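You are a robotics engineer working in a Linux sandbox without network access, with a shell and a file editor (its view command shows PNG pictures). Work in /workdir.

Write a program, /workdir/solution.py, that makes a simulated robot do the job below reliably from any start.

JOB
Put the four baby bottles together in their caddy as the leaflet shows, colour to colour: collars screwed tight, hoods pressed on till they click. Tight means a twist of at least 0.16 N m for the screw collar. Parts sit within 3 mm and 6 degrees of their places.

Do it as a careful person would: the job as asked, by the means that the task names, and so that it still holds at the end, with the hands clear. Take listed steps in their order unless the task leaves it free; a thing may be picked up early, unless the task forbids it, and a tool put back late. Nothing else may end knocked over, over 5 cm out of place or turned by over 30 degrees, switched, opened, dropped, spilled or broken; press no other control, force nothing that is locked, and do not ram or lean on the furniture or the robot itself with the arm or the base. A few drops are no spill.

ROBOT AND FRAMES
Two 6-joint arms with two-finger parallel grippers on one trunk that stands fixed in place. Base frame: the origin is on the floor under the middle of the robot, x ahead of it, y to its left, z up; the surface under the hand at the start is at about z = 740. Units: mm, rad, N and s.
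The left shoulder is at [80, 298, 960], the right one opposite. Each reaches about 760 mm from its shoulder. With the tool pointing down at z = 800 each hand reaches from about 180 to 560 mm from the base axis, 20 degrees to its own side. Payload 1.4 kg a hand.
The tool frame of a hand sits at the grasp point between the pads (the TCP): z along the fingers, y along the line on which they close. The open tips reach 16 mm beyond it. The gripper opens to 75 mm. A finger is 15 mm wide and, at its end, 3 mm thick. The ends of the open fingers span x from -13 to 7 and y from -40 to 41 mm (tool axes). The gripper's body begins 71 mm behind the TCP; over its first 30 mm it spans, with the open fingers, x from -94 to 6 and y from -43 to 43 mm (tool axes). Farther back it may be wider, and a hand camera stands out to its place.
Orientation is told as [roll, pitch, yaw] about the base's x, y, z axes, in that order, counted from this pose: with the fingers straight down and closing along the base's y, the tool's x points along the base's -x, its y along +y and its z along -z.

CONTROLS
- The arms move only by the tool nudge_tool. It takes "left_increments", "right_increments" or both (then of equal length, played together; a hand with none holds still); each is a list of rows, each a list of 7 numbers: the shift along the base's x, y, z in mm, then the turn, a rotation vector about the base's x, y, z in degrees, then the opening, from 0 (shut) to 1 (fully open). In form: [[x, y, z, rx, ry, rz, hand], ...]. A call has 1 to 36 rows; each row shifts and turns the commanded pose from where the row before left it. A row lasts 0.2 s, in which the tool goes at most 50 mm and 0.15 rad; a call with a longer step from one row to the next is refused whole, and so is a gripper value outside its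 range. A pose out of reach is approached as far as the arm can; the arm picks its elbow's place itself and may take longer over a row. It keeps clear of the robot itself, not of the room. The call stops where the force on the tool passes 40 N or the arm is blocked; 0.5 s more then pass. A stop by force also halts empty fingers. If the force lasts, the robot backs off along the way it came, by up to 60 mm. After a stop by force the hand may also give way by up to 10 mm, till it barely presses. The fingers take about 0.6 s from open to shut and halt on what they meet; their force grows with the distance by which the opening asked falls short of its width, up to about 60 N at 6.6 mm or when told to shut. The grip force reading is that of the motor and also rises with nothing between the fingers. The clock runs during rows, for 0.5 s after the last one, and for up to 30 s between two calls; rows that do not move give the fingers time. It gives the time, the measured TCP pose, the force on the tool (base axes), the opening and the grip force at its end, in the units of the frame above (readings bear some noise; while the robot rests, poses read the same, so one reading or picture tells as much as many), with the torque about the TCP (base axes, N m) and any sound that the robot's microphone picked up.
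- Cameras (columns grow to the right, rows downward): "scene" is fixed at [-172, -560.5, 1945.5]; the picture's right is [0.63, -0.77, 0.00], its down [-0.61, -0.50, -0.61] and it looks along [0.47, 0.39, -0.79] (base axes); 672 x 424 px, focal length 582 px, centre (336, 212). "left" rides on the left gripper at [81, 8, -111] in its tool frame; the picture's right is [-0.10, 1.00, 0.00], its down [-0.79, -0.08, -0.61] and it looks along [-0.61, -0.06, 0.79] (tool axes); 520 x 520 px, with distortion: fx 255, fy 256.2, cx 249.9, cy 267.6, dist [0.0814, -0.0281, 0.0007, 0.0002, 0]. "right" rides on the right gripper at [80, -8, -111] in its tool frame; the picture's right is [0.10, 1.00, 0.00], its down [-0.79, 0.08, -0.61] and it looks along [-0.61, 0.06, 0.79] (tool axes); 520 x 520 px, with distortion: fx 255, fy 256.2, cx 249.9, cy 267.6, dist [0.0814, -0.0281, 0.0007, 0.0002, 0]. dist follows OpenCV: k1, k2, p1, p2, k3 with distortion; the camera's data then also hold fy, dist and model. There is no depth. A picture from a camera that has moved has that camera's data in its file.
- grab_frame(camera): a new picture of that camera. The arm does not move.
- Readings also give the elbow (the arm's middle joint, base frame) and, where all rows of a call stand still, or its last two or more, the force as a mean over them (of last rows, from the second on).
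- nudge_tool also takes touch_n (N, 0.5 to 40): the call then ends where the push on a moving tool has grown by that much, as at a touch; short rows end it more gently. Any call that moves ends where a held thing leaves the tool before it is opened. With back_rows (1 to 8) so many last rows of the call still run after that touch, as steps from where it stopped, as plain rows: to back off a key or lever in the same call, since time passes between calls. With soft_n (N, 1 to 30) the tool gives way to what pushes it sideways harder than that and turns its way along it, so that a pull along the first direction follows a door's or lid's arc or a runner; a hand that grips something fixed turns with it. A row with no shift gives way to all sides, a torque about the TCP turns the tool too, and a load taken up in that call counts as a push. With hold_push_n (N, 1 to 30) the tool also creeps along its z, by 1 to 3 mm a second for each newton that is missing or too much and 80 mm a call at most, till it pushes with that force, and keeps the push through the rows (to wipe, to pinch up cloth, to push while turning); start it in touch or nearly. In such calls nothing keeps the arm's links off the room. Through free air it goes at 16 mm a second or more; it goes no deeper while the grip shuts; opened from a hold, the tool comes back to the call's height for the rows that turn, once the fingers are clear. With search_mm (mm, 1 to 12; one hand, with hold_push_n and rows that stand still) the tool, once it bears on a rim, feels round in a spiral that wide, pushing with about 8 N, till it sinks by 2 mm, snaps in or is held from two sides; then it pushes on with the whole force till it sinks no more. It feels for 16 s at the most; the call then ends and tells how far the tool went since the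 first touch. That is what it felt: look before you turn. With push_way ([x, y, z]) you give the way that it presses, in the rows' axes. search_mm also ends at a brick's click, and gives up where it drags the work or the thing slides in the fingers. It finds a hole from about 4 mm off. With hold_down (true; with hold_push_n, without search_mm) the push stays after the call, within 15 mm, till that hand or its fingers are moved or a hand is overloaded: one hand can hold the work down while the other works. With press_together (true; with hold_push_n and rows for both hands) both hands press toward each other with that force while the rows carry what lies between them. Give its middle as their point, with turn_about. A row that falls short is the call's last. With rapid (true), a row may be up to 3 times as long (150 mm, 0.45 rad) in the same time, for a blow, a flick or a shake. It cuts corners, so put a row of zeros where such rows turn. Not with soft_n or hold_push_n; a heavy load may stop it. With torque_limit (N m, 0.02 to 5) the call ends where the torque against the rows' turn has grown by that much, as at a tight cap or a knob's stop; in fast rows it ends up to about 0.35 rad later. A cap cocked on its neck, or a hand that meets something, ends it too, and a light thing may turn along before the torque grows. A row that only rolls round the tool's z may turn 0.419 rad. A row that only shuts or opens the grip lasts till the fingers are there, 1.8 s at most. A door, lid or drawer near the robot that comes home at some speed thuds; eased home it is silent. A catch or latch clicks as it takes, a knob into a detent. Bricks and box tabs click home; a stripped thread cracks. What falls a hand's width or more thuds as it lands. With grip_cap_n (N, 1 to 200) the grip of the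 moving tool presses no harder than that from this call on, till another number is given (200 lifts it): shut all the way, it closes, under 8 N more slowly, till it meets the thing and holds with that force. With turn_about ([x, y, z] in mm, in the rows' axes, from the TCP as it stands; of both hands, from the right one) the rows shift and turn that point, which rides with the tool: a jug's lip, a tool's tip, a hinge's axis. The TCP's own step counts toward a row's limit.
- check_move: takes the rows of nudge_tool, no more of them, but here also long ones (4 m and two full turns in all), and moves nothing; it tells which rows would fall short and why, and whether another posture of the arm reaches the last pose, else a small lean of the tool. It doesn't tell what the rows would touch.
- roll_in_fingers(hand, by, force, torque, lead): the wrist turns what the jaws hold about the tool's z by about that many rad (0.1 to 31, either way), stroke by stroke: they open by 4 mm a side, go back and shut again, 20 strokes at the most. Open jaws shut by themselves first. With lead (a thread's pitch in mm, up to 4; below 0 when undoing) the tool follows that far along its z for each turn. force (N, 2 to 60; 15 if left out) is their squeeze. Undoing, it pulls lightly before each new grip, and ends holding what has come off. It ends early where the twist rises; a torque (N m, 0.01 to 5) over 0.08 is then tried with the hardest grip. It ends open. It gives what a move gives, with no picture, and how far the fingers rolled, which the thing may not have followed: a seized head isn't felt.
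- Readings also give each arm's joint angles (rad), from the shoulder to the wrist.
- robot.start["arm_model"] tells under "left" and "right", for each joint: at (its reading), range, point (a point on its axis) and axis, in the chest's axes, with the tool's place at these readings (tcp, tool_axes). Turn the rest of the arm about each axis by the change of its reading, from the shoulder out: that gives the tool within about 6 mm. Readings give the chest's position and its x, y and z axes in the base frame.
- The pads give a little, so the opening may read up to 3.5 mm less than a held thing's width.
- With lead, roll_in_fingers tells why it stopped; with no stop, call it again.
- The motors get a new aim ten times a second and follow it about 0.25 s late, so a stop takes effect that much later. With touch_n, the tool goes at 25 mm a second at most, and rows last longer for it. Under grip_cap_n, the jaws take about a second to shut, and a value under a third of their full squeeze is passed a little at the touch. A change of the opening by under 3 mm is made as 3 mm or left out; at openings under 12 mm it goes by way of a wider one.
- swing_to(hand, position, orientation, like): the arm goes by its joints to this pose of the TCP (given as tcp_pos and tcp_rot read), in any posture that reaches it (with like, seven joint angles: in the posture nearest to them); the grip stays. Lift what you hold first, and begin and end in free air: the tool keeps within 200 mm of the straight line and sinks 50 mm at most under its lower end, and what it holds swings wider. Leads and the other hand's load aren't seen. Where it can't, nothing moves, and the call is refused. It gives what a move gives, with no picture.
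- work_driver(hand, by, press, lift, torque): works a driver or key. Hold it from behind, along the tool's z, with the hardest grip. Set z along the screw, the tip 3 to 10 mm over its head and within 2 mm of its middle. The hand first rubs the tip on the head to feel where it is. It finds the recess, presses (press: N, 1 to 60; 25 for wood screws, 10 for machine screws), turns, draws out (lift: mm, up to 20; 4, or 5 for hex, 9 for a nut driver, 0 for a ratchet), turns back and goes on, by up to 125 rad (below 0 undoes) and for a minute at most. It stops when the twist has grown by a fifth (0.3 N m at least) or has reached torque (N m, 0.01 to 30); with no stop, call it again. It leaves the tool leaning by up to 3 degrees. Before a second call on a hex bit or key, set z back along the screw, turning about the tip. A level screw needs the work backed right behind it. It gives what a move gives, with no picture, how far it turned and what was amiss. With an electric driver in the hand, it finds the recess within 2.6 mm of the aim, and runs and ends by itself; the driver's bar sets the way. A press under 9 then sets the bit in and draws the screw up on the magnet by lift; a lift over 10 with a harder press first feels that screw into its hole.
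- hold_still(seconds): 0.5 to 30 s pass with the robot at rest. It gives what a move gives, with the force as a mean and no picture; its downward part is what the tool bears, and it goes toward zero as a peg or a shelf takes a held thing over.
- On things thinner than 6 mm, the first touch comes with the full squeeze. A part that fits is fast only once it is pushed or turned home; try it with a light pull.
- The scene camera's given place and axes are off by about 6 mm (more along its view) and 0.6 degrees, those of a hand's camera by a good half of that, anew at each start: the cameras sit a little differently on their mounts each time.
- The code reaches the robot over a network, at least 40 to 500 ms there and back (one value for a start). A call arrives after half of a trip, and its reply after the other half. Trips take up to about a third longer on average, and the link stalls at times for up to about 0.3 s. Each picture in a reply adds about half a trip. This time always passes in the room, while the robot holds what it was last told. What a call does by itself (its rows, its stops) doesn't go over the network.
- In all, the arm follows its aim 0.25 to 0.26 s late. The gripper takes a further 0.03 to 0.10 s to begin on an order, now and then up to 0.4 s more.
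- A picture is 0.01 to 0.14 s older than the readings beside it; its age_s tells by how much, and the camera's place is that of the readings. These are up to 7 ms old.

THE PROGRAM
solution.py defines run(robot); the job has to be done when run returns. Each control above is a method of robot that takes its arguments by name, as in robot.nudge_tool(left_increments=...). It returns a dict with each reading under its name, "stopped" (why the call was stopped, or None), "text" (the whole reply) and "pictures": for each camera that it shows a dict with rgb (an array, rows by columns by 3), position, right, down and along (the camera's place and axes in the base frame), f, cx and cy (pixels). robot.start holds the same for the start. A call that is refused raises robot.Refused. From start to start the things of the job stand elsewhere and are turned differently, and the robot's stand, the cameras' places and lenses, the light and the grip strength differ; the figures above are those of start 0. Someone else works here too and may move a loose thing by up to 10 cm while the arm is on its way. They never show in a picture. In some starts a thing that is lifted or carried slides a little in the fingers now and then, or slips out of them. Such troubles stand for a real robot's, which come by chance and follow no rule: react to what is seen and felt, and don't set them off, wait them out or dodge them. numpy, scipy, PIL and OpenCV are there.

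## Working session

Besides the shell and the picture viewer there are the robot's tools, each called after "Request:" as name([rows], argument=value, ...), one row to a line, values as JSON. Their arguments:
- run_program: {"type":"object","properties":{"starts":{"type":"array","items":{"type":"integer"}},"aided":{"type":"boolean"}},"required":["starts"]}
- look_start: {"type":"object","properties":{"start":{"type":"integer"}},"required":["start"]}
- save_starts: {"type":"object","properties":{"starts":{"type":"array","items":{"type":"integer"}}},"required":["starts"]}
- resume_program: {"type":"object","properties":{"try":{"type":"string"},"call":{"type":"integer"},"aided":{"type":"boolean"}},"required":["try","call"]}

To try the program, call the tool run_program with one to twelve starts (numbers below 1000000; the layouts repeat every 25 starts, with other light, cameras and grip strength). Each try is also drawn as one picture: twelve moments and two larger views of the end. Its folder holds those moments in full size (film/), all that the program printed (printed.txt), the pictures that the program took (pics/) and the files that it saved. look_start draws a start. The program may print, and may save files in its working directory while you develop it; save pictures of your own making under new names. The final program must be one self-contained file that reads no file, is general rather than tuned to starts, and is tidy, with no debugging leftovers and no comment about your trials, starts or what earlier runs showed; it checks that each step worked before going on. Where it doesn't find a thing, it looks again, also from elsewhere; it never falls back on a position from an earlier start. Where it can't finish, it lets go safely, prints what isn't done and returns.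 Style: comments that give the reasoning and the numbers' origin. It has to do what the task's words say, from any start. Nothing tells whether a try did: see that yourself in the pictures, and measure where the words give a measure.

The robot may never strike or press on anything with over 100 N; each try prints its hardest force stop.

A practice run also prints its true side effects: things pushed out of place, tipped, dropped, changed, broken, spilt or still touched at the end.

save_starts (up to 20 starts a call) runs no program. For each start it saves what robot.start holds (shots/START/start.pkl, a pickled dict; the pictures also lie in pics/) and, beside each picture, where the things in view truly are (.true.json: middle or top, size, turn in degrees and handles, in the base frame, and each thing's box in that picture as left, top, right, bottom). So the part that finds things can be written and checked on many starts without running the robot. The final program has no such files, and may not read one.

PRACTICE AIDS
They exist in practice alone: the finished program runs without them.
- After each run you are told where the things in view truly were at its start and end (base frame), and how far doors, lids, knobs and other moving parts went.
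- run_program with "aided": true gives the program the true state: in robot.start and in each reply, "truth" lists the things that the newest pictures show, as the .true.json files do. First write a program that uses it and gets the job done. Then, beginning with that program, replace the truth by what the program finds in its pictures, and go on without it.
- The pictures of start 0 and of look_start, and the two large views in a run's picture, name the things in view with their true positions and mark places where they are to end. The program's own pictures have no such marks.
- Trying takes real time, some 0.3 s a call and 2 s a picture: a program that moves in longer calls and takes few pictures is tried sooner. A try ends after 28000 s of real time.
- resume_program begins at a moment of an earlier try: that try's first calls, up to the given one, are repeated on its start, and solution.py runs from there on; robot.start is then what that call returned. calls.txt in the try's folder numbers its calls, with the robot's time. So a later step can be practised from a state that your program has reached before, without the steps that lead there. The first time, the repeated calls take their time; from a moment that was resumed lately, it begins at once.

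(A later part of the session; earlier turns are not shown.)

```bash
cd /workdir && wc -l src/*.py && cat src/8_job.py
```

```text
   195 src/1_base.py
   352 src/2_vision.py
   406 src/3_map.py
   149 src/4_room.py
   204 src/5_arm.py
   179 src/6_plan.py
   295 src/7_bench.py
   338 src/8_job.py
  2118 total

# --------------------------------------------------------------------------- the job

CUP = Grip(13, (-24, 66), 75, 64.2, 50)
BAND = Grip(3, (-24, 48), 68, 52.5, 60)             # the collar's knurled band
TIPS = Grip(47.4, (-12, 48), 0, 0, 10, 16)          # shut fingers on the hood's flat top
CLOCKWISE = -np.radians(np.arange(0, 360, 4))
TIGHT, CLICKED = 89.5, 100.5                        # heights over the bottle's foot of a collar and a hood that are home
RUN_DOWN = 600                                      # degrees; a collar goes down its thread in some 525
STEPS = ("bottle", "vent", "teat", "collar", "hood")


class Stroke:
    """A turn of a collar by one arm, in one lean, while it presses down."""

    def __init__(self, choices, lean, spins, press):
        self.side, self.lean, self.spins, self.press = choices.side, lean, spins, press
        self.backs, self.degrees = choices.back[lean, spins], 4 * (len(spins) - 1)

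    def tools(self, collar):
        return BAND.tools(collar.position, UP, CLOCKWISE[self.spins])[self.lean]


class Job(Bench):
    """The leaflet's steps."""

    def __init__(self, robot):
        super().__init__(robot)
        self.done = {colour: [] for colour in COLOURS}
        self.home = None                            # where the caddy was found

    def open_seats(self, kind):
        return [colour for colour in COLOURS if kind not in self.done[colour]]

    def parts(self, kind):
        """One loose part for each open seat of this kind, as far as they are known."""
        if kind in ("vent", "teat"):
            return self.loose(kind)[:len(self.open_seats(kind))]
        return [body for colour in self.open_seats(kind) for body in self.loose(kind, colour)[:1]]

    def complete(self, *kinds):
        return all(len(self.parts(kind)) == len(self.open_seats(kind)) for kind in kinds)

    def attempt(self, step, *arguments, tries=4):
        """Repeat a step till it says that it is done."""
        while tries:
            try:
                self.recover()
                if step(*arguments):
                    return
            except Trouble as trouble:
                print(f"Trying again: {trouble}.")
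                tries -= 1
        raise Trouble("too many tries went wrong")

    def find_all(self):
        self.search(lambda: self.complete("cup", *STEPS), least=3)
        if not self.complete("cup"):
            raise Trouble("the caddy was not found")
        self.cups = {cup.colour: cup for cup in self.parts("cup")}
        self.home = self.caddy()
        footprint(plate_of(self.home), self.ground.plates)
        self.fixed = self.ground.heights()
        return True

    # ---- the caddy

    def caddy_move(self):
        """A slide that brings the cups near enough to press on, and the parts that stand in its way.

        A bottle spins in its cup unless it is pressed down with some 24 N, which an arm gives up to
        550 mm from its shoulder.  The caddy stays within 42 mm and 25 degrees of its place.
        """
        caddy, cups = self.caddy(), np.array([cup.position for cup in self.cups.values()])
        shifts = [(x, y, 0) for x in range(-42, 1, 6) for y in range(-42, 43, 6) if np.hypot(x, y) <= 42]
        goals = np.array([caddy] + [pose(about(2, angle) @ self.home[:3, :3], self.home[:3, 3] + shift)
                                    for shift in shifts for angle in np.radians(np.arange(-24, 25, 2))])
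        moved = apply(goals @ inverse(caddy), cups)
        far = np.min([norm(moved[..., :2] - shoulder[:2]) for shoulder in SHOULDER.values()], 0).max(1)
        slide = norm(moved - cups).max(1)
        cost = np.maximum(far - 500, 0) + 2 * np.maximum(far - 535, 0) + .1 * slide + 12 * (slide > 1)
        fixed = distance_to(self.fixed > 0)
        others = {b: np.vstack(list(rings_of(b.layers, b.position, b.axis))).reshape(-1, 3)
                  for b in self.world.bodies if not b.placed}
        rim = np.vstack([np.linspace(a, b, 12) for a, b in zip(PLATE, np.roll(PLATE, 1, 0))]) @ np.eye(2, 3)
        best = cost[0], caddy, []
        for index in np.argsort(cost):
            if cost[index] >= best[0]:
                break
            way = between(caddy, goals[index], 4)
            if fixed[cells_of(apply(way, rim))].min() < min(10, fixed[cells_of(apply(caddy, rim))].min()):
                continue
            blockers = [b for b, points in others.items()
                        if (abs(apply(inverse(way), points)[..., :2]) < PLATE.max(0) + 8).all(-1).any()]
            total = cost[index] + sum(3 if b.kind == "bottle" else 8 for b in blockers)
            if total < best[0]:
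                best = total, goals[index], blockers
        return best[1:]

    def bring_caddy(self):
        caddy, (goal, blockers) = self.caddy(), self.caddy_move()
        if np.array_equal(goal, caddy):
            return True
        if blockers:
            swept = footprint(np.vstack([plate_of(caddy), plate_of(goal)]))
            self.set_aside(min(blockers, key=lambda body: self.source(body).cost.min()), widened(swept, 12))
            return False
        motion, offers = goal @ inverse(caddy), []
        after = self.room(*self.cups.values())
        for cup in self.cups.values():
            before, end = self.room(cup), apply(motion, cup.position[None])[0]
            for side in SIDE:
                here = Choices(self.world, before, side, CUP, cup.position, UP)
                there = Choices(self.world, after, side, CUP, end, UP, spins=SPINS + turn_of(motion[:3, :3])[2])
                cost = here.cost + there.cost + norm(cup.position - caddy[:3, 3]) / 60
                best = np.unravel_index(cost.argmin(), cost.shape)
                offers.append((cost[best], side, cup, here.tools[best], here.back[best], there.back[best]))
        cost, side, cup, tool, back, away = min(offers, key=lambda offer: offer[0])
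        if cost == np.inf:
            return True
        arm = self.use(side)
        arm.opening = CUP.opening
        self.approach(arm, cup, tool, back)
        arm.shut(CUP.force)
        if abs(arm.width - CUP.width) > 4:
            raise Trouble("the caddy is not in the fingers")
        start = arm.tool
        try:
            arm.line(motion @ start, 4)
        finally:
            moved = arm.tool @ inverse(start)
            for each in self.cups.values():
                each.position = np.r_[apply(moved, each.position[None])[0, :2], each.position[2]]
                self.world.loosen(each, spread(5, 0, 0))
            footprint(plate_of(self.caddy()), self.ground.plates)
        arm.relax()
        arm.open(CUP.opening)
        self.look(arm)
        arm.back = away
        arm.leave()
        self.look(arm)
        return False

    # ---- the parts

    def seat(self, kind, colour):
        base, (height, rise, _, _) = self.cups[colour], SEATS[kind]
        room = self.room(*self.beneath(base.position), *self.lying_on(kind, colour))
        return Station(self.world, room, kind, base.position + height * UP, UP, [rise / 2 * UP, (rise + 6) * UP], base)

    def lying_on(self, kind, colour):
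        place = self.cups[colour].position + SEATS[kind].height * UP
        return [b for b in self.loose(kind) if norm(b.position - place) < 20]

    def seated(self, body, colour):
        """Whether a part is on its seat.  Level and low enough, it is round or in the part below, which centres it."""
        off = body.position - self.cups[colour].position - SEATS[body.kind].height * UP
        lowest = -8 if body.kind == "collar" else -3.5
        return norm(off[:2]) < 4.5 and lowest < off[2] < 2.3 and body.axis[2] > np.cos(np.radians(5))

    def merge(self, body, colour, height):
        """From now on the part is one body with its bottle.  What it hides is no longer looked for."""
        self.done[colour].append(body.kind)
        if body.kind == "bottle":
            self.world.remove(self.cups[colour])
            body.placed, self.cups[colour] = True, body
            body.layers.append(("cup", colour, -height))
            return
        self.world.remove(body)
        hidden, stack = {"teat": "vent", "hood": "teat"}.get(body.kind), self.cups[colour]
        stack.layers = [layer for layer in stack.layers if layer[0] != hidden] + [(body.kind, body.colour, height)]

    def fit(self, kind):
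        """One move towards having a part of this kind on each bottle.  True once all four are there."""
        for colour in self.open_seats(kind):
            for body in self.lying_on(kind, colour):
                if self.seated(body, colour):
                    finish = {"collar": self.screw, "hood": self.click}.get(kind)
                    self.merge(body, colour, finish(body) if finish else SEATS[kind].height)
                    return False
        colours = self.open_seats(kind)
        if not colours:
            return True
        if not self.complete(kind):
            if not self.search(lambda: self.complete(kind), kind):
                raise Trouble(f"a {kind} is missing")
            return False
        bodies = self.parts(kind)
        sources, seats = [self.source(body) for body in bodies], [self.seat(kind, colour) for colour in colours]
        fitting = np.array([[body.colour in (colour, "blue", "tan") and self.lying_on(kind, colour) in ([], [body])
                             for colour in colours] for body in bodies])
        for stops in ([], None):
            if stops is None:
                stops = self.stops(bodies[0])
            ways = [[cheapest(source, seat, stops) for seat in seats] for source in sources]
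            costs = np.array([[way[0] for way in row] for row in ways])
            pairs = zip(*linear_sum_assignment(np.where(fitting, np.minimum(costs, 60 if stops else 3 * RELAY), 1000)))
            row, column = min(pairs, key=lambda pair: costs[pair])
            if costs[row, column] < 2 * RELAY:
                break
        if costs[row, column] == np.inf:
            self.make_room(bodies[row], seats[column])
        else:
            self.carry(bodies[row], sources[row], ways[row][column][1])
        return False

    def make_room(self, body, seat):
        """Set aside the neighbour without which a part is cheapest to take, or its seat to reach."""
        raise Trouble(f"there is no way to bring the {body.colour} {body.kind}")

    # ---- screwing and pressing

    def stroke(self, collar, presses, least, most):
        """The longest clockwise stroke between these degrees, under the first of these presses that allows one."""
        room = self.room(collar, *self.beneath(collar.position))
        sunk = [-6 * UP]                            # the hand sinks under the press
        both_arms = [Choices(self.world, room, side, BAND, collar.position, UP, sunk, CLOCKWISE) for side in SIDE]
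        for press in presses:
            offers = []
            for choices in both_arms:
                cost = np.where(most_press(choices.side, choices.q) >= press, choices.cost, np.inf)
                cost = np.where(cost < 5, cost, np.inf)
                for degrees in range(most, least - 1, -12):
                    spins = (np.arange(len(CLOCKWISE))[:, None] + np.arange(degrees // 4 + 1)) % len(CLOCKWISE)
                    total = 12 * cost[:, spins].mean(2) - degrees
                    lean, first = np.unravel_index(total.argmin(), total.shape)
                    offers.append((total[lean, first], choices, lean, spins[first]))
            total, choices, lean, spins = min(offers, key=lambda offer: offer[0])
            if total < np.inf:
                return Stroke(choices, lean, spins, press)
        raise Trouble(f"no arm can turn the {collar.colour} collar")

    def twist(self, arm, collar, stroke, **options):
        """Shut, press, turn and let go.  Gives why the turn stopped, if it did."""
        tools = stroke.tools(collar)
        arm.settle(tools[0], step=4)
        arm.shut(BAND.force)
        if abs(arm.width - BAND.width) > 2.5:
            raise Trouble(f"the {collar.colour} collar is not rightly in the fingers")
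        path = arm.joints(tools @ inverse(tools[0]) @ arm.tool)
        arm.must(arm.follow([arm.q] * 4, np.linspace(0, stroke.press, 5)[1:]))
        stop = arm.follow(path[1:], stroke.press, **options)
        if not stop:
            arm.follow([arm.q] * 3, np.linspace(stroke.press, 0, 4)[1:])
            arm.relax()
        arm.open(BAND.opening)
        arm.back = stroke.backs[gap(tools, arm.tool)[1].argmin()]
        self.world.loosen(collar, spread(1, 1, .005))
        self.world.loosen(self.cups[collar.colour], spread(1, 0, 0))
        return stop

    def begin(self, collar, stroke):
        arm = self.use(stroke.side)
        arm.opening = BAND.opening
        self.approach(arm, collar, stroke.tools(collar)[0], stroke.backs[0])
        return arm

    def rewind(self, arm, collar, stroke):
        """Take the open fingers back round the collar."""
        tools = stroke.tools(collar)
        arm.must(arm.follow(arm.joints(tools[gap(tools, arm.tool)[1].argmin()::-2])))
        arm.back = stroke.backs[0]
        self.look(arm)

    def screw(self, collar):
        """Run the collar down and tighten it.

        The bottle turns along in its cup at 0.0096 N m for each newton of press.  So 24 N leave
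        the collar at 0.23 N m, and no twist can strip the thread.
        """
        if collar.turned < RUN_DOWN:
            stroke = self.stroke(collar, (12,), 36, 180)
            arm = self.begin(collar, stroke)
            while True:
                arm.must(self.twist(arm, collar, stroke))
                collar.turned += stroke.degrees
                if collar.turned >= RUN_DOWN:
                    break
                self.rewind(arm, collar, stroke)
            arm.leave()
        stroke = self.stroke(collar, (26, 24, 22, 20, 18), 36, 60)
        arm = self.begin(collar, stroke)
        for _ in range(3):                          # one stroke to tighten, and one to feel that it holds
            arm.must(self.twist(arm, collar, stroke))
            self.rewind(arm, collar, stroke)
            stop = self.twist(arm, collar, stroke, torque_limit=.18)
            if stop:
                break
            self.rewind(arm, collar, stroke)
        arm.leave()
        self.look(arm)
        return TIGHT

    def click(self, hood):
        """Press the hood with the shut fingers till it is heard to snap on, which takes some 18 N."""
        room, offers = self.room(hood, *self.beneath(hood.position)), []
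        for side in SIDE:
            choices = Choices(self.world, room, side, TIPS, hood.position, UP)
            press = np.minimum(np.nan_to_num(most_press(side, choices.q)), 28)
            best = np.unravel_index((choices.cost - press).argmin(), press.shape)
            offers.append((choices.cost[best] - press[best], side, press[best], choices.tools[best], choices.back[best]))
        cost, side, press, tool, back = min(offers, key=lambda offer: offer[0])
        if cost == np.inf:
            raise Trouble(f"no arm can press the {hood.colour} hood")
        arm = self.use(side)
        arm.opening = 0.0
        tool = self.approach(arm, hood, tool, back)
        arm.line(shifted(tool, -1.5 * UP), 3)
        arm.follow([arm.q] * 12, np.linspace(0, press, 13)[1:])
        snapped = "snap" in arm.said
        arm.follow([arm.q] * 3, np.linspace(press, 0, 4)[1:])
        arm.leave()
        self.world.loosen(hood, spread(1, 1.5, .01))
        self.look(arm)
        if not snapped:
            raise Trouble(f"the {hood.colour} hood did not click")
        return CLICKED

    def work(self):
        self.survey()
        self.attempt(self.find_all, tries=2)
        self.attempt(self.bring_caddy)
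        for kind in STEPS:
            self.attempt(self.fit, kind)
        for arm in self.arms.values():
            arm.park(self.room())


def run(robot):
    job = Job(robot)
    try:
        job.work()
    except (Trouble, robot.Refused) as trouble:
        print(f"Giving up: {trouble}.")
    for colour in COLOURS:
        missing = [kind for kind in STEPS if kind not in job.done[colour]]
        if missing:
            print(f"Not done on the {colour} bottle: {', '.join(missing)}.")
```

```bash
cd /workdir && cat src/1_base.py
```

```text
"""Put four baby bottles together in their caddy, in the leaflet's order.

The leaflet's steps are: bottles into the cups of their colour, then vents, teats,
collars (screwed tight) and hoods (pressed till they click).

The arms' readings are off by millimetres and degrees, so everything is found with the
hand cameras.  Every part is a solid of revolution whose outline is fitted in each
picture, and one Kalman filter learns from these fits both where the parts are and how
the readings err.  A planner picks the arm and the grip for each part and sets a part
down on the way where no single grip serves both ends.

Units: mm, rad, N, N m.  A pose is a 4 x 4 matrix.
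"""
import copy
from collections import namedtuple

import cv2
import numpy as np
from scipy import ndimage
from scipy.optimize import least_squares, linear_sum_assignment
from scipy.spatial.transform import Rotation

# --------------------------------------------------------------------------- the things

TABLE = 740.0
UP = np.array([0.0, 0.0, 1.0])
COLOURS = ("teal", "pink", "yellow", "purple")      # in the order of the caddy's cups

# Hue (degrees) from, to; saturation from, to; least value.  The bands hold after a white
# balance on the grey gripper.  The wooden top lies at hue 20 to 31, just under the teats.
BANDS = {"teal": (160, 194, .35, 1, .10), "pink": (325, 357, .22, .7, .2),
         "yellow": (41, 60, .56, 1, .15), "purple": (250, 295, .25, 1, .12),
         "blue": (200, 226, .33, 1, .15), "tan": (32.5, 42, .33, .62, .3)}

# Outlines as (radius, height over the face that the part sits on), measured in calibrated pictures.
# "bottle" is the coloured sleeve and "clear" the see-through rest, which only hides things.
PROFILES = {kind: np.array([(0, points[0][1]), *points, (0, points[-1][1])], float) for kind, points in {
    "cup": [(32, 6.8), (32.1, 31.7)],
    "bottle": [(24.4, 0), (27.1, 2.8), (27.3, 54)],
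    "clear": [(26.3, 54), (26.3, 77), (21.5, 85), (21.5, 100)],
    "vent": [(2.5, -76.1), (4.6, -72.5), (4.8, -7.6), (15, -5.8), (17.6, -.1), (20.3, 0), (20.5, 2.2),
             (12.8, 2.2), (11.2, 11.4)],
    "teat": [(20.1, .5), (20.6, 1.5), (16, 3), (16.9, 10.1), (14.8, 17.2), (10.6, 21.6), (6.6, 26),
             (5.9, 30.1), (6.4, 34.5), (4.7, 38.3), (1.9, 39.5)],
    "collar": [(27.4, 0), (27.3, 9.5), (24.6, 12), (24, 17.3)],
    "hood": [(27.4, 0), (27.5, 10.2), (26.2, 22), (24, 35.7), (18.8, 47.4)]}.items()}
# Circles inside an outline where the colour ends: the two rims of a hole, the sleeve's top.
RIMS = {"cup": [(29.3, 29.9), (28.8, 6.9)], "collar": [(17.2, 17.8), (17.2, 16.5)], "bottle": [(26.3, 53.8)]}
RADIUS = {kind: profile[:, 0].max() for kind, profile in PROFILES.items()}
HEIGHT = {kind: profile[-1, 1] for kind, profile in PROFILES.items()}
HEIGHT["bottle"] = HEIGHT["clear"]

# How a part can lie about: its axis' angle from the vertical (degrees), and the height of
# that face's middle over the table.  A vent lies on its flange and tip, or hangs in the rack.
RESTS = {"cup": [(0, 0)], "bottle": [(0, 0)], "vent": [(78, 20), (0, 85.5)], "teat": [(0, 0)],
         "collar": [(0, 0)], "hood": [(0, 0)]}
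# For each kind: the height of its seat over the cup's foot (a bottle) or the bottle's (the rest);
# the rise from which it goes straight down; the rise just short of the first touch; and the rise
# at which it is let go.  A squeezed teat is too narrow for the vent's knob, and slides home once free.
Seat = namedtuple("Seat", "height rise near release")
SEATS = {"bottle": Seat(8.0, 37, 29, -.5), "vent": Seat(100.0, 91, 11, -.5), "teat": Seat(101.5, 24, 11.5, 11.5),
         "collar": Seat(95.0, 57, 12, -.5), "hood": Seat(102.0, 50, 9, -.5)}
KINDS = {"blue": ("vent",), "tan": ("teat",), **{c: ("cup", "bottle", "collar", "hood") for c in COLOURS}}
WORK_AREA = np.array([(190.0, -680.0), (900.0, 680.0)])     # as far as any hand can get


# --------------------------------------------------------------------------- geometry

def unit(v):
    return v / np.maximum(np.linalg.norm(v, axis=-1, keepdims=True), 1e-12)


def norm(v):
    return np.linalg.norm(v, axis=-1)


def cross(a, b):
    """np.cross without its overhead, which would rule the time of the outline fits."""
    return a[..., [1, 2, 0]] * b[..., [2, 0, 1]] - a[..., [2, 0, 1]] * b[..., [1, 2, 0]]


def turn(vector):
    return Rotation.from_rotvec(vector).as_matrix()


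def turn_of(matrix):
    return Rotation.from_matrix(matrix).as_rotvec()


def about(axis, angle):
    """Rotation matrices about x, y or z (axis 0, 1, 2) for one angle or an array of them."""
    i, j = (axis + 1) % 3, (axis + 2) % 3
    matrix = np.zeros(np.shape(angle) + (3, 3))
    matrix[..., axis, axis] = 1
    matrix[..., i, i] = matrix[..., j, j] = np.cos(angle)
    matrix[..., j, i] = np.sin(angle)
    matrix[..., i, j] = -np.sin(angle)
    return matrix


def swing(a, b):
    """The least rotation vector that takes direction a to direction b."""
    normal = cross(a, b)
    return unit(normal) * np.arctan2(norm(normal), a @ b)


def pose(rotation, position):
    result = np.zeros(np.broadcast_shapes(np.shape(rotation)[:-2], np.shape(position)[:-1]) + (4, 4))
    result[..., :3, :3], result[..., :3, 3], result[..., 3, 3] = rotation, position, 1
    return result


def shifted(poses, shift):
    return pose(poses[..., :3, :3], poses[..., :3, 3] + shift)


def along(position, axis):
    """A pose at this position whose z is the axis."""
    x = unit(cross(np.array([0.0, 1, 0] if abs(axis[1]) < .9 else [1.0, 0, 0]), axis))
    return pose(np.c_[x, cross(axis, x), axis], position)


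def apply(poses, points):
    return points @ np.swapaxes(poses[..., :3, :3], -1, -2) + poses[..., None, :3, 3]


inverse = np.linalg.inv

# --------------------------------------------------------------------------- kinematics

# Lengths and ranges are those of robot.start["arm_model"]; its third joint is fixed.
SIDE = {"left": 1, "right": -1}
SHOULDER = {side: np.array([60.0, 300.0 * sign, 960.0]) for side, sign in SIDE.items()}
UPPER_ARM, FOREARM, STRAIGHT = 264.0, np.hypot(245, 60), np.arctan2(60, 245)
WRIST = np.array([44.0, 0.0, 166.3])                # from the wrist's centre to the TCP, tool axes
LOW = np.array([-2.583, -1.536, STRAIGHT, -1.536, .035, -2.059])
HIGH = np.array([3.019, 2.059, 3.054, 1.536, 3.107, 2.059])
DOWN = np.diag([-1.0, 1.0, -1.0])                   # the tool with its fingers straight down


def chain(side, q):
    """The tool's pose for joint angles q (one set or many), with each joint's axis and a point on it."""
    sign, q = SIDE[side], np.moveaxis(q, -1, 0)
    rotation = about(2, -sign * q[0])
    place = SHOULDER[side] + 0 * rotation[..., 2]
    axes, points = [-sign * rotation[..., 2]], [place]
    for link, angle in (((20, 0, 0), q[1]), ((0, 0, 264), q[2] - np.pi / 2), ((245, 0, 60), q[3] - np.pi / 2)):
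        place = place + rotation @ link
        axes.append(rotation[..., 1])
        points.append(place)
        rotation = rotation @ about(1, angle)
    place = place + rotation @ (0, 0, -74)
    rotation = rotation @ about(0, sign * (q[4] - np.pi / 2))
    axes += [sign * rotation[..., 0], sign * rotation[..., 2]]
    rotation = rotation @ about(2, sign * q[5]) @ DOWN
    return pose(rotation, place + rotation @ WRIST), np.stack(axes, -2), np.stack(points + [place, place], -2)


def fold(out, up):
    """Shoulder and elbow angles that put the forearm's end so far out and up; nan where too far."""
    span = np.hypot(out, up)
    with np.errstate(invalid="ignore"):
        return (np.arctan2(out, up) - np.arccos((UPPER_ARM ** 2 + span ** 2 - FOREARM ** 2) / (2 * UPPER_ARM * span)),
                np.pi + STRAIGHT - np.arccos((UPPER_ARM ** 2 + FOREARM ** 2 - span ** 2) / (2 * UPPER_ARM * FOREARM)))


def solve_chain(side, poses):
    """Joint angles for one tool pose or many (elbow up); nan where the arm is too short."""
    sign = SIDE[side]
    wrist = poses[..., :3, 3] - poses[..., :3, :3] @ WRIST - SHOULDER[side]
    heading = np.arctan2(wrist[..., 1], wrist[..., 0])
    m = about(2, -heading) @ poses[..., :3, :3] @ DOWN
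    pitch = np.arctan2(m[..., 0, 2], m[..., 2, 2])
    q1, q2 = fold(norm(wrist[..., :2]) - 20 + 74 * np.sin(pitch), wrist[..., 2] + 74 * np.cos(pitch))
    return np.stack([-sign * heading, q1, q2, pitch - q1 - q2 + np.pi,
                     np.pi / 2 - sign * np.arcsin(np.clip(m[..., 1, 2], -1, 1)),
                     sign * np.arctan2(m[..., 1, 0], m[..., 1, 1])], -1)


def levers(side, q, point=None):
    """The Jacobian: how a point riding on the tool (mm) and the tool (rad) move with each joint."""
    tool, axes, points = chain(side, q)
    point = tool[..., None, :3, 3] if point is None else point
    return np.swapaxes(np.concatenate([cross(axes, point - points), axes], -1), -1, -2)


def raised(q, height):
    """The posture with the hand so much higher, drawn in or leant out where the arm has to."""
    fore = q[1] + q[2] - STRAIGHT
    out = UPPER_ARM * np.sin(q[1]) + FOREARM * np.sin(fore)
    up = UPPER_ARM * np.cos(q[1]) + FOREARM * np.cos(fore)
    longest = max(np.hypot(out, up), UPPER_ARM + FOREARM - 12)
    q1, q2 = fold(min(out, np.sqrt(longest ** 2 - (up + height) ** 2)), up + height)
    return np.array([q[0], q1, q2, min(q[1] + q[2] + q[3] - q1 - q2, max(q[3], HIGH[3] - .05)), q[4], q[5]])
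```

```bash
cd /workdir && cat src/7_bench.py
```

```text
# --------------------------------------------------------------------------- looking and fetching

def lookout(side, heading, reach, height, tilt, roll):
    """The posture for a hand so far from its shoulder, leant outward and rolled (degrees; arrays too)."""
    heading, tilt, roll = np.radians([SIDE[side] * heading, tilt, SIDE[side] * roll])
    facing = about(2, heading)
    place = SHOULDER[side] * (1, 1, 0) + facing[..., 0] * np.expand_dims(reach, -1) + UP * np.expand_dims(height, -1)
    return solve_chain(side, pose(facing @ about(1, -tilt) @ about(2, roll) @ DOWN, place))


# A near and a far arc of overlapping pictures cover all that an arm can reach.
SWEEP = [(35, 230, 960, 0, 0), (-10, 230, 960, 0, 20), (-50, 300, 995, 0, 0), (-50, 420, 980, 10, -30),
         (-25, 490, 960, 20, 30), (-10, 360, 990, 5, -50), (10, 470, 960, 20, -20), (30, 420, 980, 10, 40)]
LOOKOUTS = np.reshape(np.meshgrid(np.arange(-60, 49, 18), (250, 330, 410, 490), 990, (0, 15, 30), np.arange(-90, 91, 45)), (5, -1))
LATTICE = np.stack(np.meshgrid(*(np.arange(a, b, 25) for a, b in WORK_AREA.T), TABLE + 15), -1).reshape(-1, 3)

# A part that catches on a rim is lifted and tried again: in the middle, then round it.
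ASIDES = 1.8 * np.array([(0, 0, 0), (0, 0, 0), (1, 0, 0), (-1, 0, 0), (0, 1, 0), (0, -1, 0)])


class Bench:
    """The table as the robot knows it, and how a part is found, taken and put down."""

    def __init__(self, robot):
        self.robot, self.world, self.ground = robot, Map(dict(MOUNT)), Ground()
        self.shunned = []                           # tool poses that led to trouble
        self.arms = {side: Arm(robot, side, self.world, self.shunned) for side in SIDE}
        self.fixed = np.full(CELLS, 110, np.uint8)  # till the table is known, a bottle may stand anywhere
        self.cups, self.lenses = {}, {}
        self.doubt = np.ones(len(LATTICE))          # how likely an unknown part is at each lattice point

    def caddy(self):
        return caddy_pose(np.array([self.cups[colour].position for colour in COLOURS]))

    def room(self, *without):
        bodies = [body for body in self.world.bodies if body not in without]
        return Room(self.world, self.fixed, bodies, self.caddy() if self.cups else None, self.shunned)

    def use(self, side):
        """The arm of this side, with the other one out of its way."""
        for arm in self.arms.values():
            if arm.side != side and not arm.parked:
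                arm.park(self.room())
        return self.arms[side]

    # ---- looking

    def picture(self, arm):
        return View(self.robot.grab_frame(camera=arm.side)["pictures"][arm.side])

    def look(self, arm, astray=None):
        view, mount, held = self.picture(arm), self.world.mounts[arm.side], []
        view.hide_fingers(mount, arm.width)
        if arm.load:
            arm.load.check(view, mount, arm.width, self.solids(arm.side, arm.q, view))
            held = solids_of(arm.load.body.layers, *arm.load.in_view(mount))
        self.world.observe(arm.side, arm.q, view, held, astray)
        self.ground.carve(view, self.world.camera(arm.side, arm.q)[0], held + self.solids(arm.side, arm.q, view))
        return view

    def solids(self, side, q, view):
        return [solid for solids in self.world.ahead(view, self.world.camera(side, q)[0]).values() for solid in solids]

    def sees(self, body):
        return body in self.world.bodies and body.last == self.world.looks

    def in_sight(self, side, postures, points, room):
        """Which points (columns) the camera shows in each posture (rows)."""
        view, cameras = self.lenses[side], self.world.tool(side, postures) @ self.world.mounts[side]
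        own, eyes = apply(inverse(cameras), points), cameras[:, None, :3, 3]
        seen = view.shows(view.project(own)) & (own[..., 2] > 30) & (norm(own) < 480)
        for height in (35, 55, 75, 100):
            share = (TABLE + height - points[:, 2:]) / (eyes[..., 2:] - points[:, 2:])
            seen &= (room.heights[cells_of(points + share * (eyes - points))] < height) | (share[..., 0] < 0)
        return seen

    def survey(self):
        """Sweep both cameras over the table, and learn the cameras' mounts and the arms' errors."""
        shots, room = [], self.room()
        for side in SIDE:
            arm = self.use(side)
            for view in SWEEP:
                arm.travel(lookout(side, *view), room)
                shots.append((side, arm.q, self.picture(arm)))
            views = [view for _, _, view in shots[-len(SWEEP):]]
            self.world.mounts[side], self.lenses[side] = find_mount(side, views, arm.width), views[0]
            for view in views:
                view.hide_fingers(self.world.mounts[side], arm.width)
        for _ in range(2):                          # the first pass only finds the arms' errors
            self.world.restart()
            for shot in shots:
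                self.world.observe(*shot)
        for side, q, view in shots:
            self.ground.carve(view, self.world.camera(side, q)[0], self.solids(side, q, view))
        self.ground.outline_table()
        self.fixed = self.ground.heights()
        self.doubt *= self.ground.table[cells_of(LATTICE)]
        room = self.room()
        for side, q, _ in shots:
            self.doubt[self.in_sight(side, q[None], LATTICE, room)[0]] *= .3

    def suspect(self, place):
        """A part is gone from here.  It is most likely near: others move things by 10 cm at the most."""
        near = np.exp(-(norm(LATTICE[:, :2] - place[:2]) / 110) ** 2)
        self.doubt = np.maximum(self.doubt, (.03 + near) * self.ground.table[cells_of(LATTICE)])

    def search(self, found, astray=None, least=0, most=14):
        """Look from wherever most is still to be seen, till `found()` holds."""
        visited = [np.r_[SIDE[side], arm.q] for side, arm in self.arms.items()]
        for count in range(most):
            if count >= least and found():
                return True
            room, offers = self.room(), []
            unsure = [b.position + HEIGHT[b.kind] * UP for b in self.world.bodies if b.seen < 2]
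            points = np.vstack([LATTICE, *unsure])
            weights = np.r_[self.doubt, np.full(len(unsure), 20 * self.doubt.max())]
            for side, arm in self.arms.items():
                postures = lookout(side, *LOOKOUTS)
                postures = postures[(margins(postures) > (.1, .1, .3, .1, .1, .1)).all(1)]
                postures = postures[room.clearance(side, postures, OPEN) >= 25]
                seen = self.in_sight(side, postures, points, room)
                gain = seen @ weights / (3 + abs(postures - arm.q).max(1) + arm.parked)
                for other in visited:               # what was not made out from there will not be now
                    gain *= np.minimum(abs(np.c_[np.full(len(gain), SIDE[side]), postures] - other).max(1) / .6, 1) ** 2
                offers.append((gain.max(), side, postures[gain.argmax()], seen[gain.argmax(), :len(LATTICE)]))
            _, side, posture, seen = max(offers, key=lambda offer: offer[0])
            arm = self.use(side)
            arm.opening = OPEN
            arm.travel(posture, room)
            self.look(arm, astray)
            self.doubt[seen] *= .3
            visited.append(np.r_[SIDE[side], posture])
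        return found()

    def loose(self, kind, colour=None):
        """The parts of a kind that are not yet in place and were seen twice, the latest first."""
        bodies = [b for b in self.world.bodies if b.kind == kind and colour in (None, b.colour) and b.seen >= 2
                  and (kind == "cup" or not b.placed)]
        return sorted(bodies, key=lambda body: -body.last)

    # ---- planning

    def beneath(self, position):
        """The cup at this place with all that is in it."""
        return [b for b in self.world.bodies if b.placed and norm((b.position - position)[:2]) < 25]

    def way_out(self, body):
        """The shifts that get a part free of what it lies in or under."""
        if self.beneath(body.position):
            return [SEATS[body.kind].rise * UP]
        if body.kind != "vent":
            return [20 * UP]
        if body.upright:                            # it hangs in the rack, or leans on it
            return [45 * body.axis, 90 * body.axis]
        tube, flat = body.position - np.outer(np.arange(20, 80, 5), body.axis), unit(body.axis * (1, 1, 0))
        out = next((out for out in range(0, 70, 10) if not self.fixed[cells_of(tube + out * flat)].any()), 70)
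        return [out * flat + 2 * UP, out * flat + 20 * UP] if out else [20 * UP]

    def source(self, body):
        room = self.room(body, *self.beneath(body.position))
        return Station(self.world, room, body.kind, body.position, body.axis, self.way_out(body))

    def stops(self, body, barred=None):
        """Free places on the table where this part could be set down; a vent in any of 8 ways."""
        room = self.room(body)
        free = distance_to((room.heights > 0) | widened(~self.ground.table, 25) | (False if barred is None else barred))
        places = [(x, y, TABLE) for x in range(250, 640, 15) for y in range(-570, 571, 15)]
        places = np.array([p for p in places if min(norm((p - s)[:2]) for s in SHOULDER.values()) < 580])
        # Room for the part and the fingers; the more and the nearer the middle, where both arms get, the better.
        room_left = free[cells_of(places)] - RADIUS[body.kind]
        order = np.argsort(-np.minimum(room_left, 45) + abs(places[:, 1]) / 20 + abs(places[:, 0] - 360) / 20)
        chosen = []
        for place in places[order[room_left[order] > 14]]:
            if len(chosen) < 18 and all(norm(place - other) > 55 for other in chosen):
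                chosen.append(place)
        tilt, height = RESTS[body.kind][0]
        stations = []
        for place in chosen:
            for heading in np.arange(8 if tilt else 1) * np.pi / 4:
                axis = about(2, heading) @ about(1, np.radians(tilt)) @ UP
                position = place + height * UP + 15 * axis * (1, 1, 0)
                if not tilt or min(free[cells_of(position)] - 30, free[cells_of(position - 76 * axis)] - 15) > 0:
                    stations.append(Station(self.world, room, body.kind, position, axis, [20 * UP]))
        return stations

    # ---- taking and putting

    def approach(self, arm, body, tool, back):
        """Bring the fingers round a part, looking on the way, as someone may move it.  Gives the pose reached."""
        inside, planned, glimpses = body.in_view(tool), body.position, 0
        arm.travel(arm.joints([shifted(tool, back)])[0], self.room())
        arm.back = back
        # The last look is from 3 mm higher on the part, where a small error meets neither table nor flange.
        for shift in (None, .5 * back + 3 * body.axis, 3 * body.axis):
            if shift is not None:
                arm.settle(shifted(tool, shift), 2 + norm(shift) / 20, 2.5 + norm(shift) / 20)
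            self.look(arm)
            glimpses += self.sees(body)
            if body not in self.world.bodies or norm(body.position - planned) > 15 or shift is not None and not glimpses:
                if not glimpses and not body.placed:
                    self.world.remove(body)
                self.suspect(planned)
                raise Trouble(f"the {body.colour} {body.kind} is not where it was")
            tool = aimed(tool, inside, body.position, body.axis)
        arm.settle(tool, step=4)
        return tool

    def take(self, arm, hop):
        body, grip = hop.body, hop.grip
        arm.opening = grip.opening
        self.approach(arm, body, *hop.take)
        arm.shut(grip.force)
        if abs(arm.width - grip.width) > 4.5:
            self.world.loosen(body, body.rest_spread(8))
            self.shunned.append(hop.take[0])
            raise Trouble(f"the fingers closed to {arm.width:.0f} mm on the {body.colour} {body.kind}")
        arm.load, start = Load(body, hop, arm.tool), arm.tool
        self.world.remove(body)
        arm.back = hop.source.shifts[-1]
        for shift in hop.source.shifts:
            arm.line(shifted(start, shift), 6)
        arm.back = None
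        self.look(arm)

    def put(self, arm, station, tool, back):
        """Set the part in the hand down at a station, which may be a seat that the map keeps track of."""
        load, base = arm.load, station.base
        height, rise, near, release = SEATS[load.body.kind] if base else (0, 20, 6, -.5)

        def place():
            return base.position + height * UP if base else station.position

        def goal(over):
            return aimed(tool, load.inside, place() + over * UP, station.axis)

        arm.travel(arm.joints([goal(rise + 6)])[0], self.room())
        self.look(arm)
        arm.settle(goal(rise), 2, 3)
        arm.back = rise * UP
        arm.settle(goal(near), 1.5, 3)
        for aside in ASIDES:
            for _ in range(4 if base else 0):
                self.look(arm)
                if arm.near(shifted(goal(near), aside), .9, 1.7):
                    break
                arm.settle(shifted(goal(near), aside), .7, 1.4)
            if release == near:
                break
            # No farther than the seat: pressed on it, a leaning hand gives way sideways.
            arm.line(shifted(arm.tool, (goal(release)[2, 3] - arm.tool[2, 3]) * UP), 3)
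            if not base or arm.tool[2, 3] - goal(0)[2, 3] < 3:
                break
            arm.line(shifted(arm.tool, (goal(near)[2, 3] - arm.tool[2, 3]) * UP), 4)
        else:
            raise Trouble(f"the {load.body.colour} {load.body.kind} does not go down on its seat")
        arm.relax()
        body, arm.load = load.body, None
        body.position, body.axis = np.r_[apply(arm.tool, load.position[None])[0, :2], place()[2]], station.axis
        body.seen, body.missed = 1, 0
        self.world.add(body, spread(2, 2, .04) if base and body.kind != "bottle" else body.rest_spread(3))
        arm.open(load.grip.opening)
        arm.back = back
        arm.leave()
        self.look(arm, body.kind)
        if not self.sees(body):
            self.suspect(body.position)

    def carry(self, body, source, target):
        hop = Hop(body, source, target)
        arm = self.use(hop.side)
        self.take(arm, hop)
        self.put(arm, target, *hop.put)

    def set_aside(self, body, barred):
        source, stops = self.source(body), self.stops(body, barred)
        costs = [(source.cost + stop.cost).min() for stop in stops]
        if min(costs, default=np.inf) == np.inf:
            raise Trouble(f"the {body.colour} {body.kind} is in the way and cannot be moved")
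        self.carry(body, source, stops[np.argmin(costs)])

    def recover(self):
        """After trouble: draw the hands back, and leave them empty."""
        for arm in self.arms.values():
            if arm.load and abs(arm.width - arm.load.grip.width) > 7:
                arm.load = None
                self.suspect(arm.tool[:3, 3])
            if not arm.load and not arm.opening:
                arm.relax()
                arm.open(arm.width + 14)
            arm.leave()
            if arm.load:
                self.look(arm)
                stop = min(self.stops(arm.load.body), key=lambda stop: stop.cost[arm.load.option])
                self.put(arm, stop, *stop.best(arm.load.option))
```

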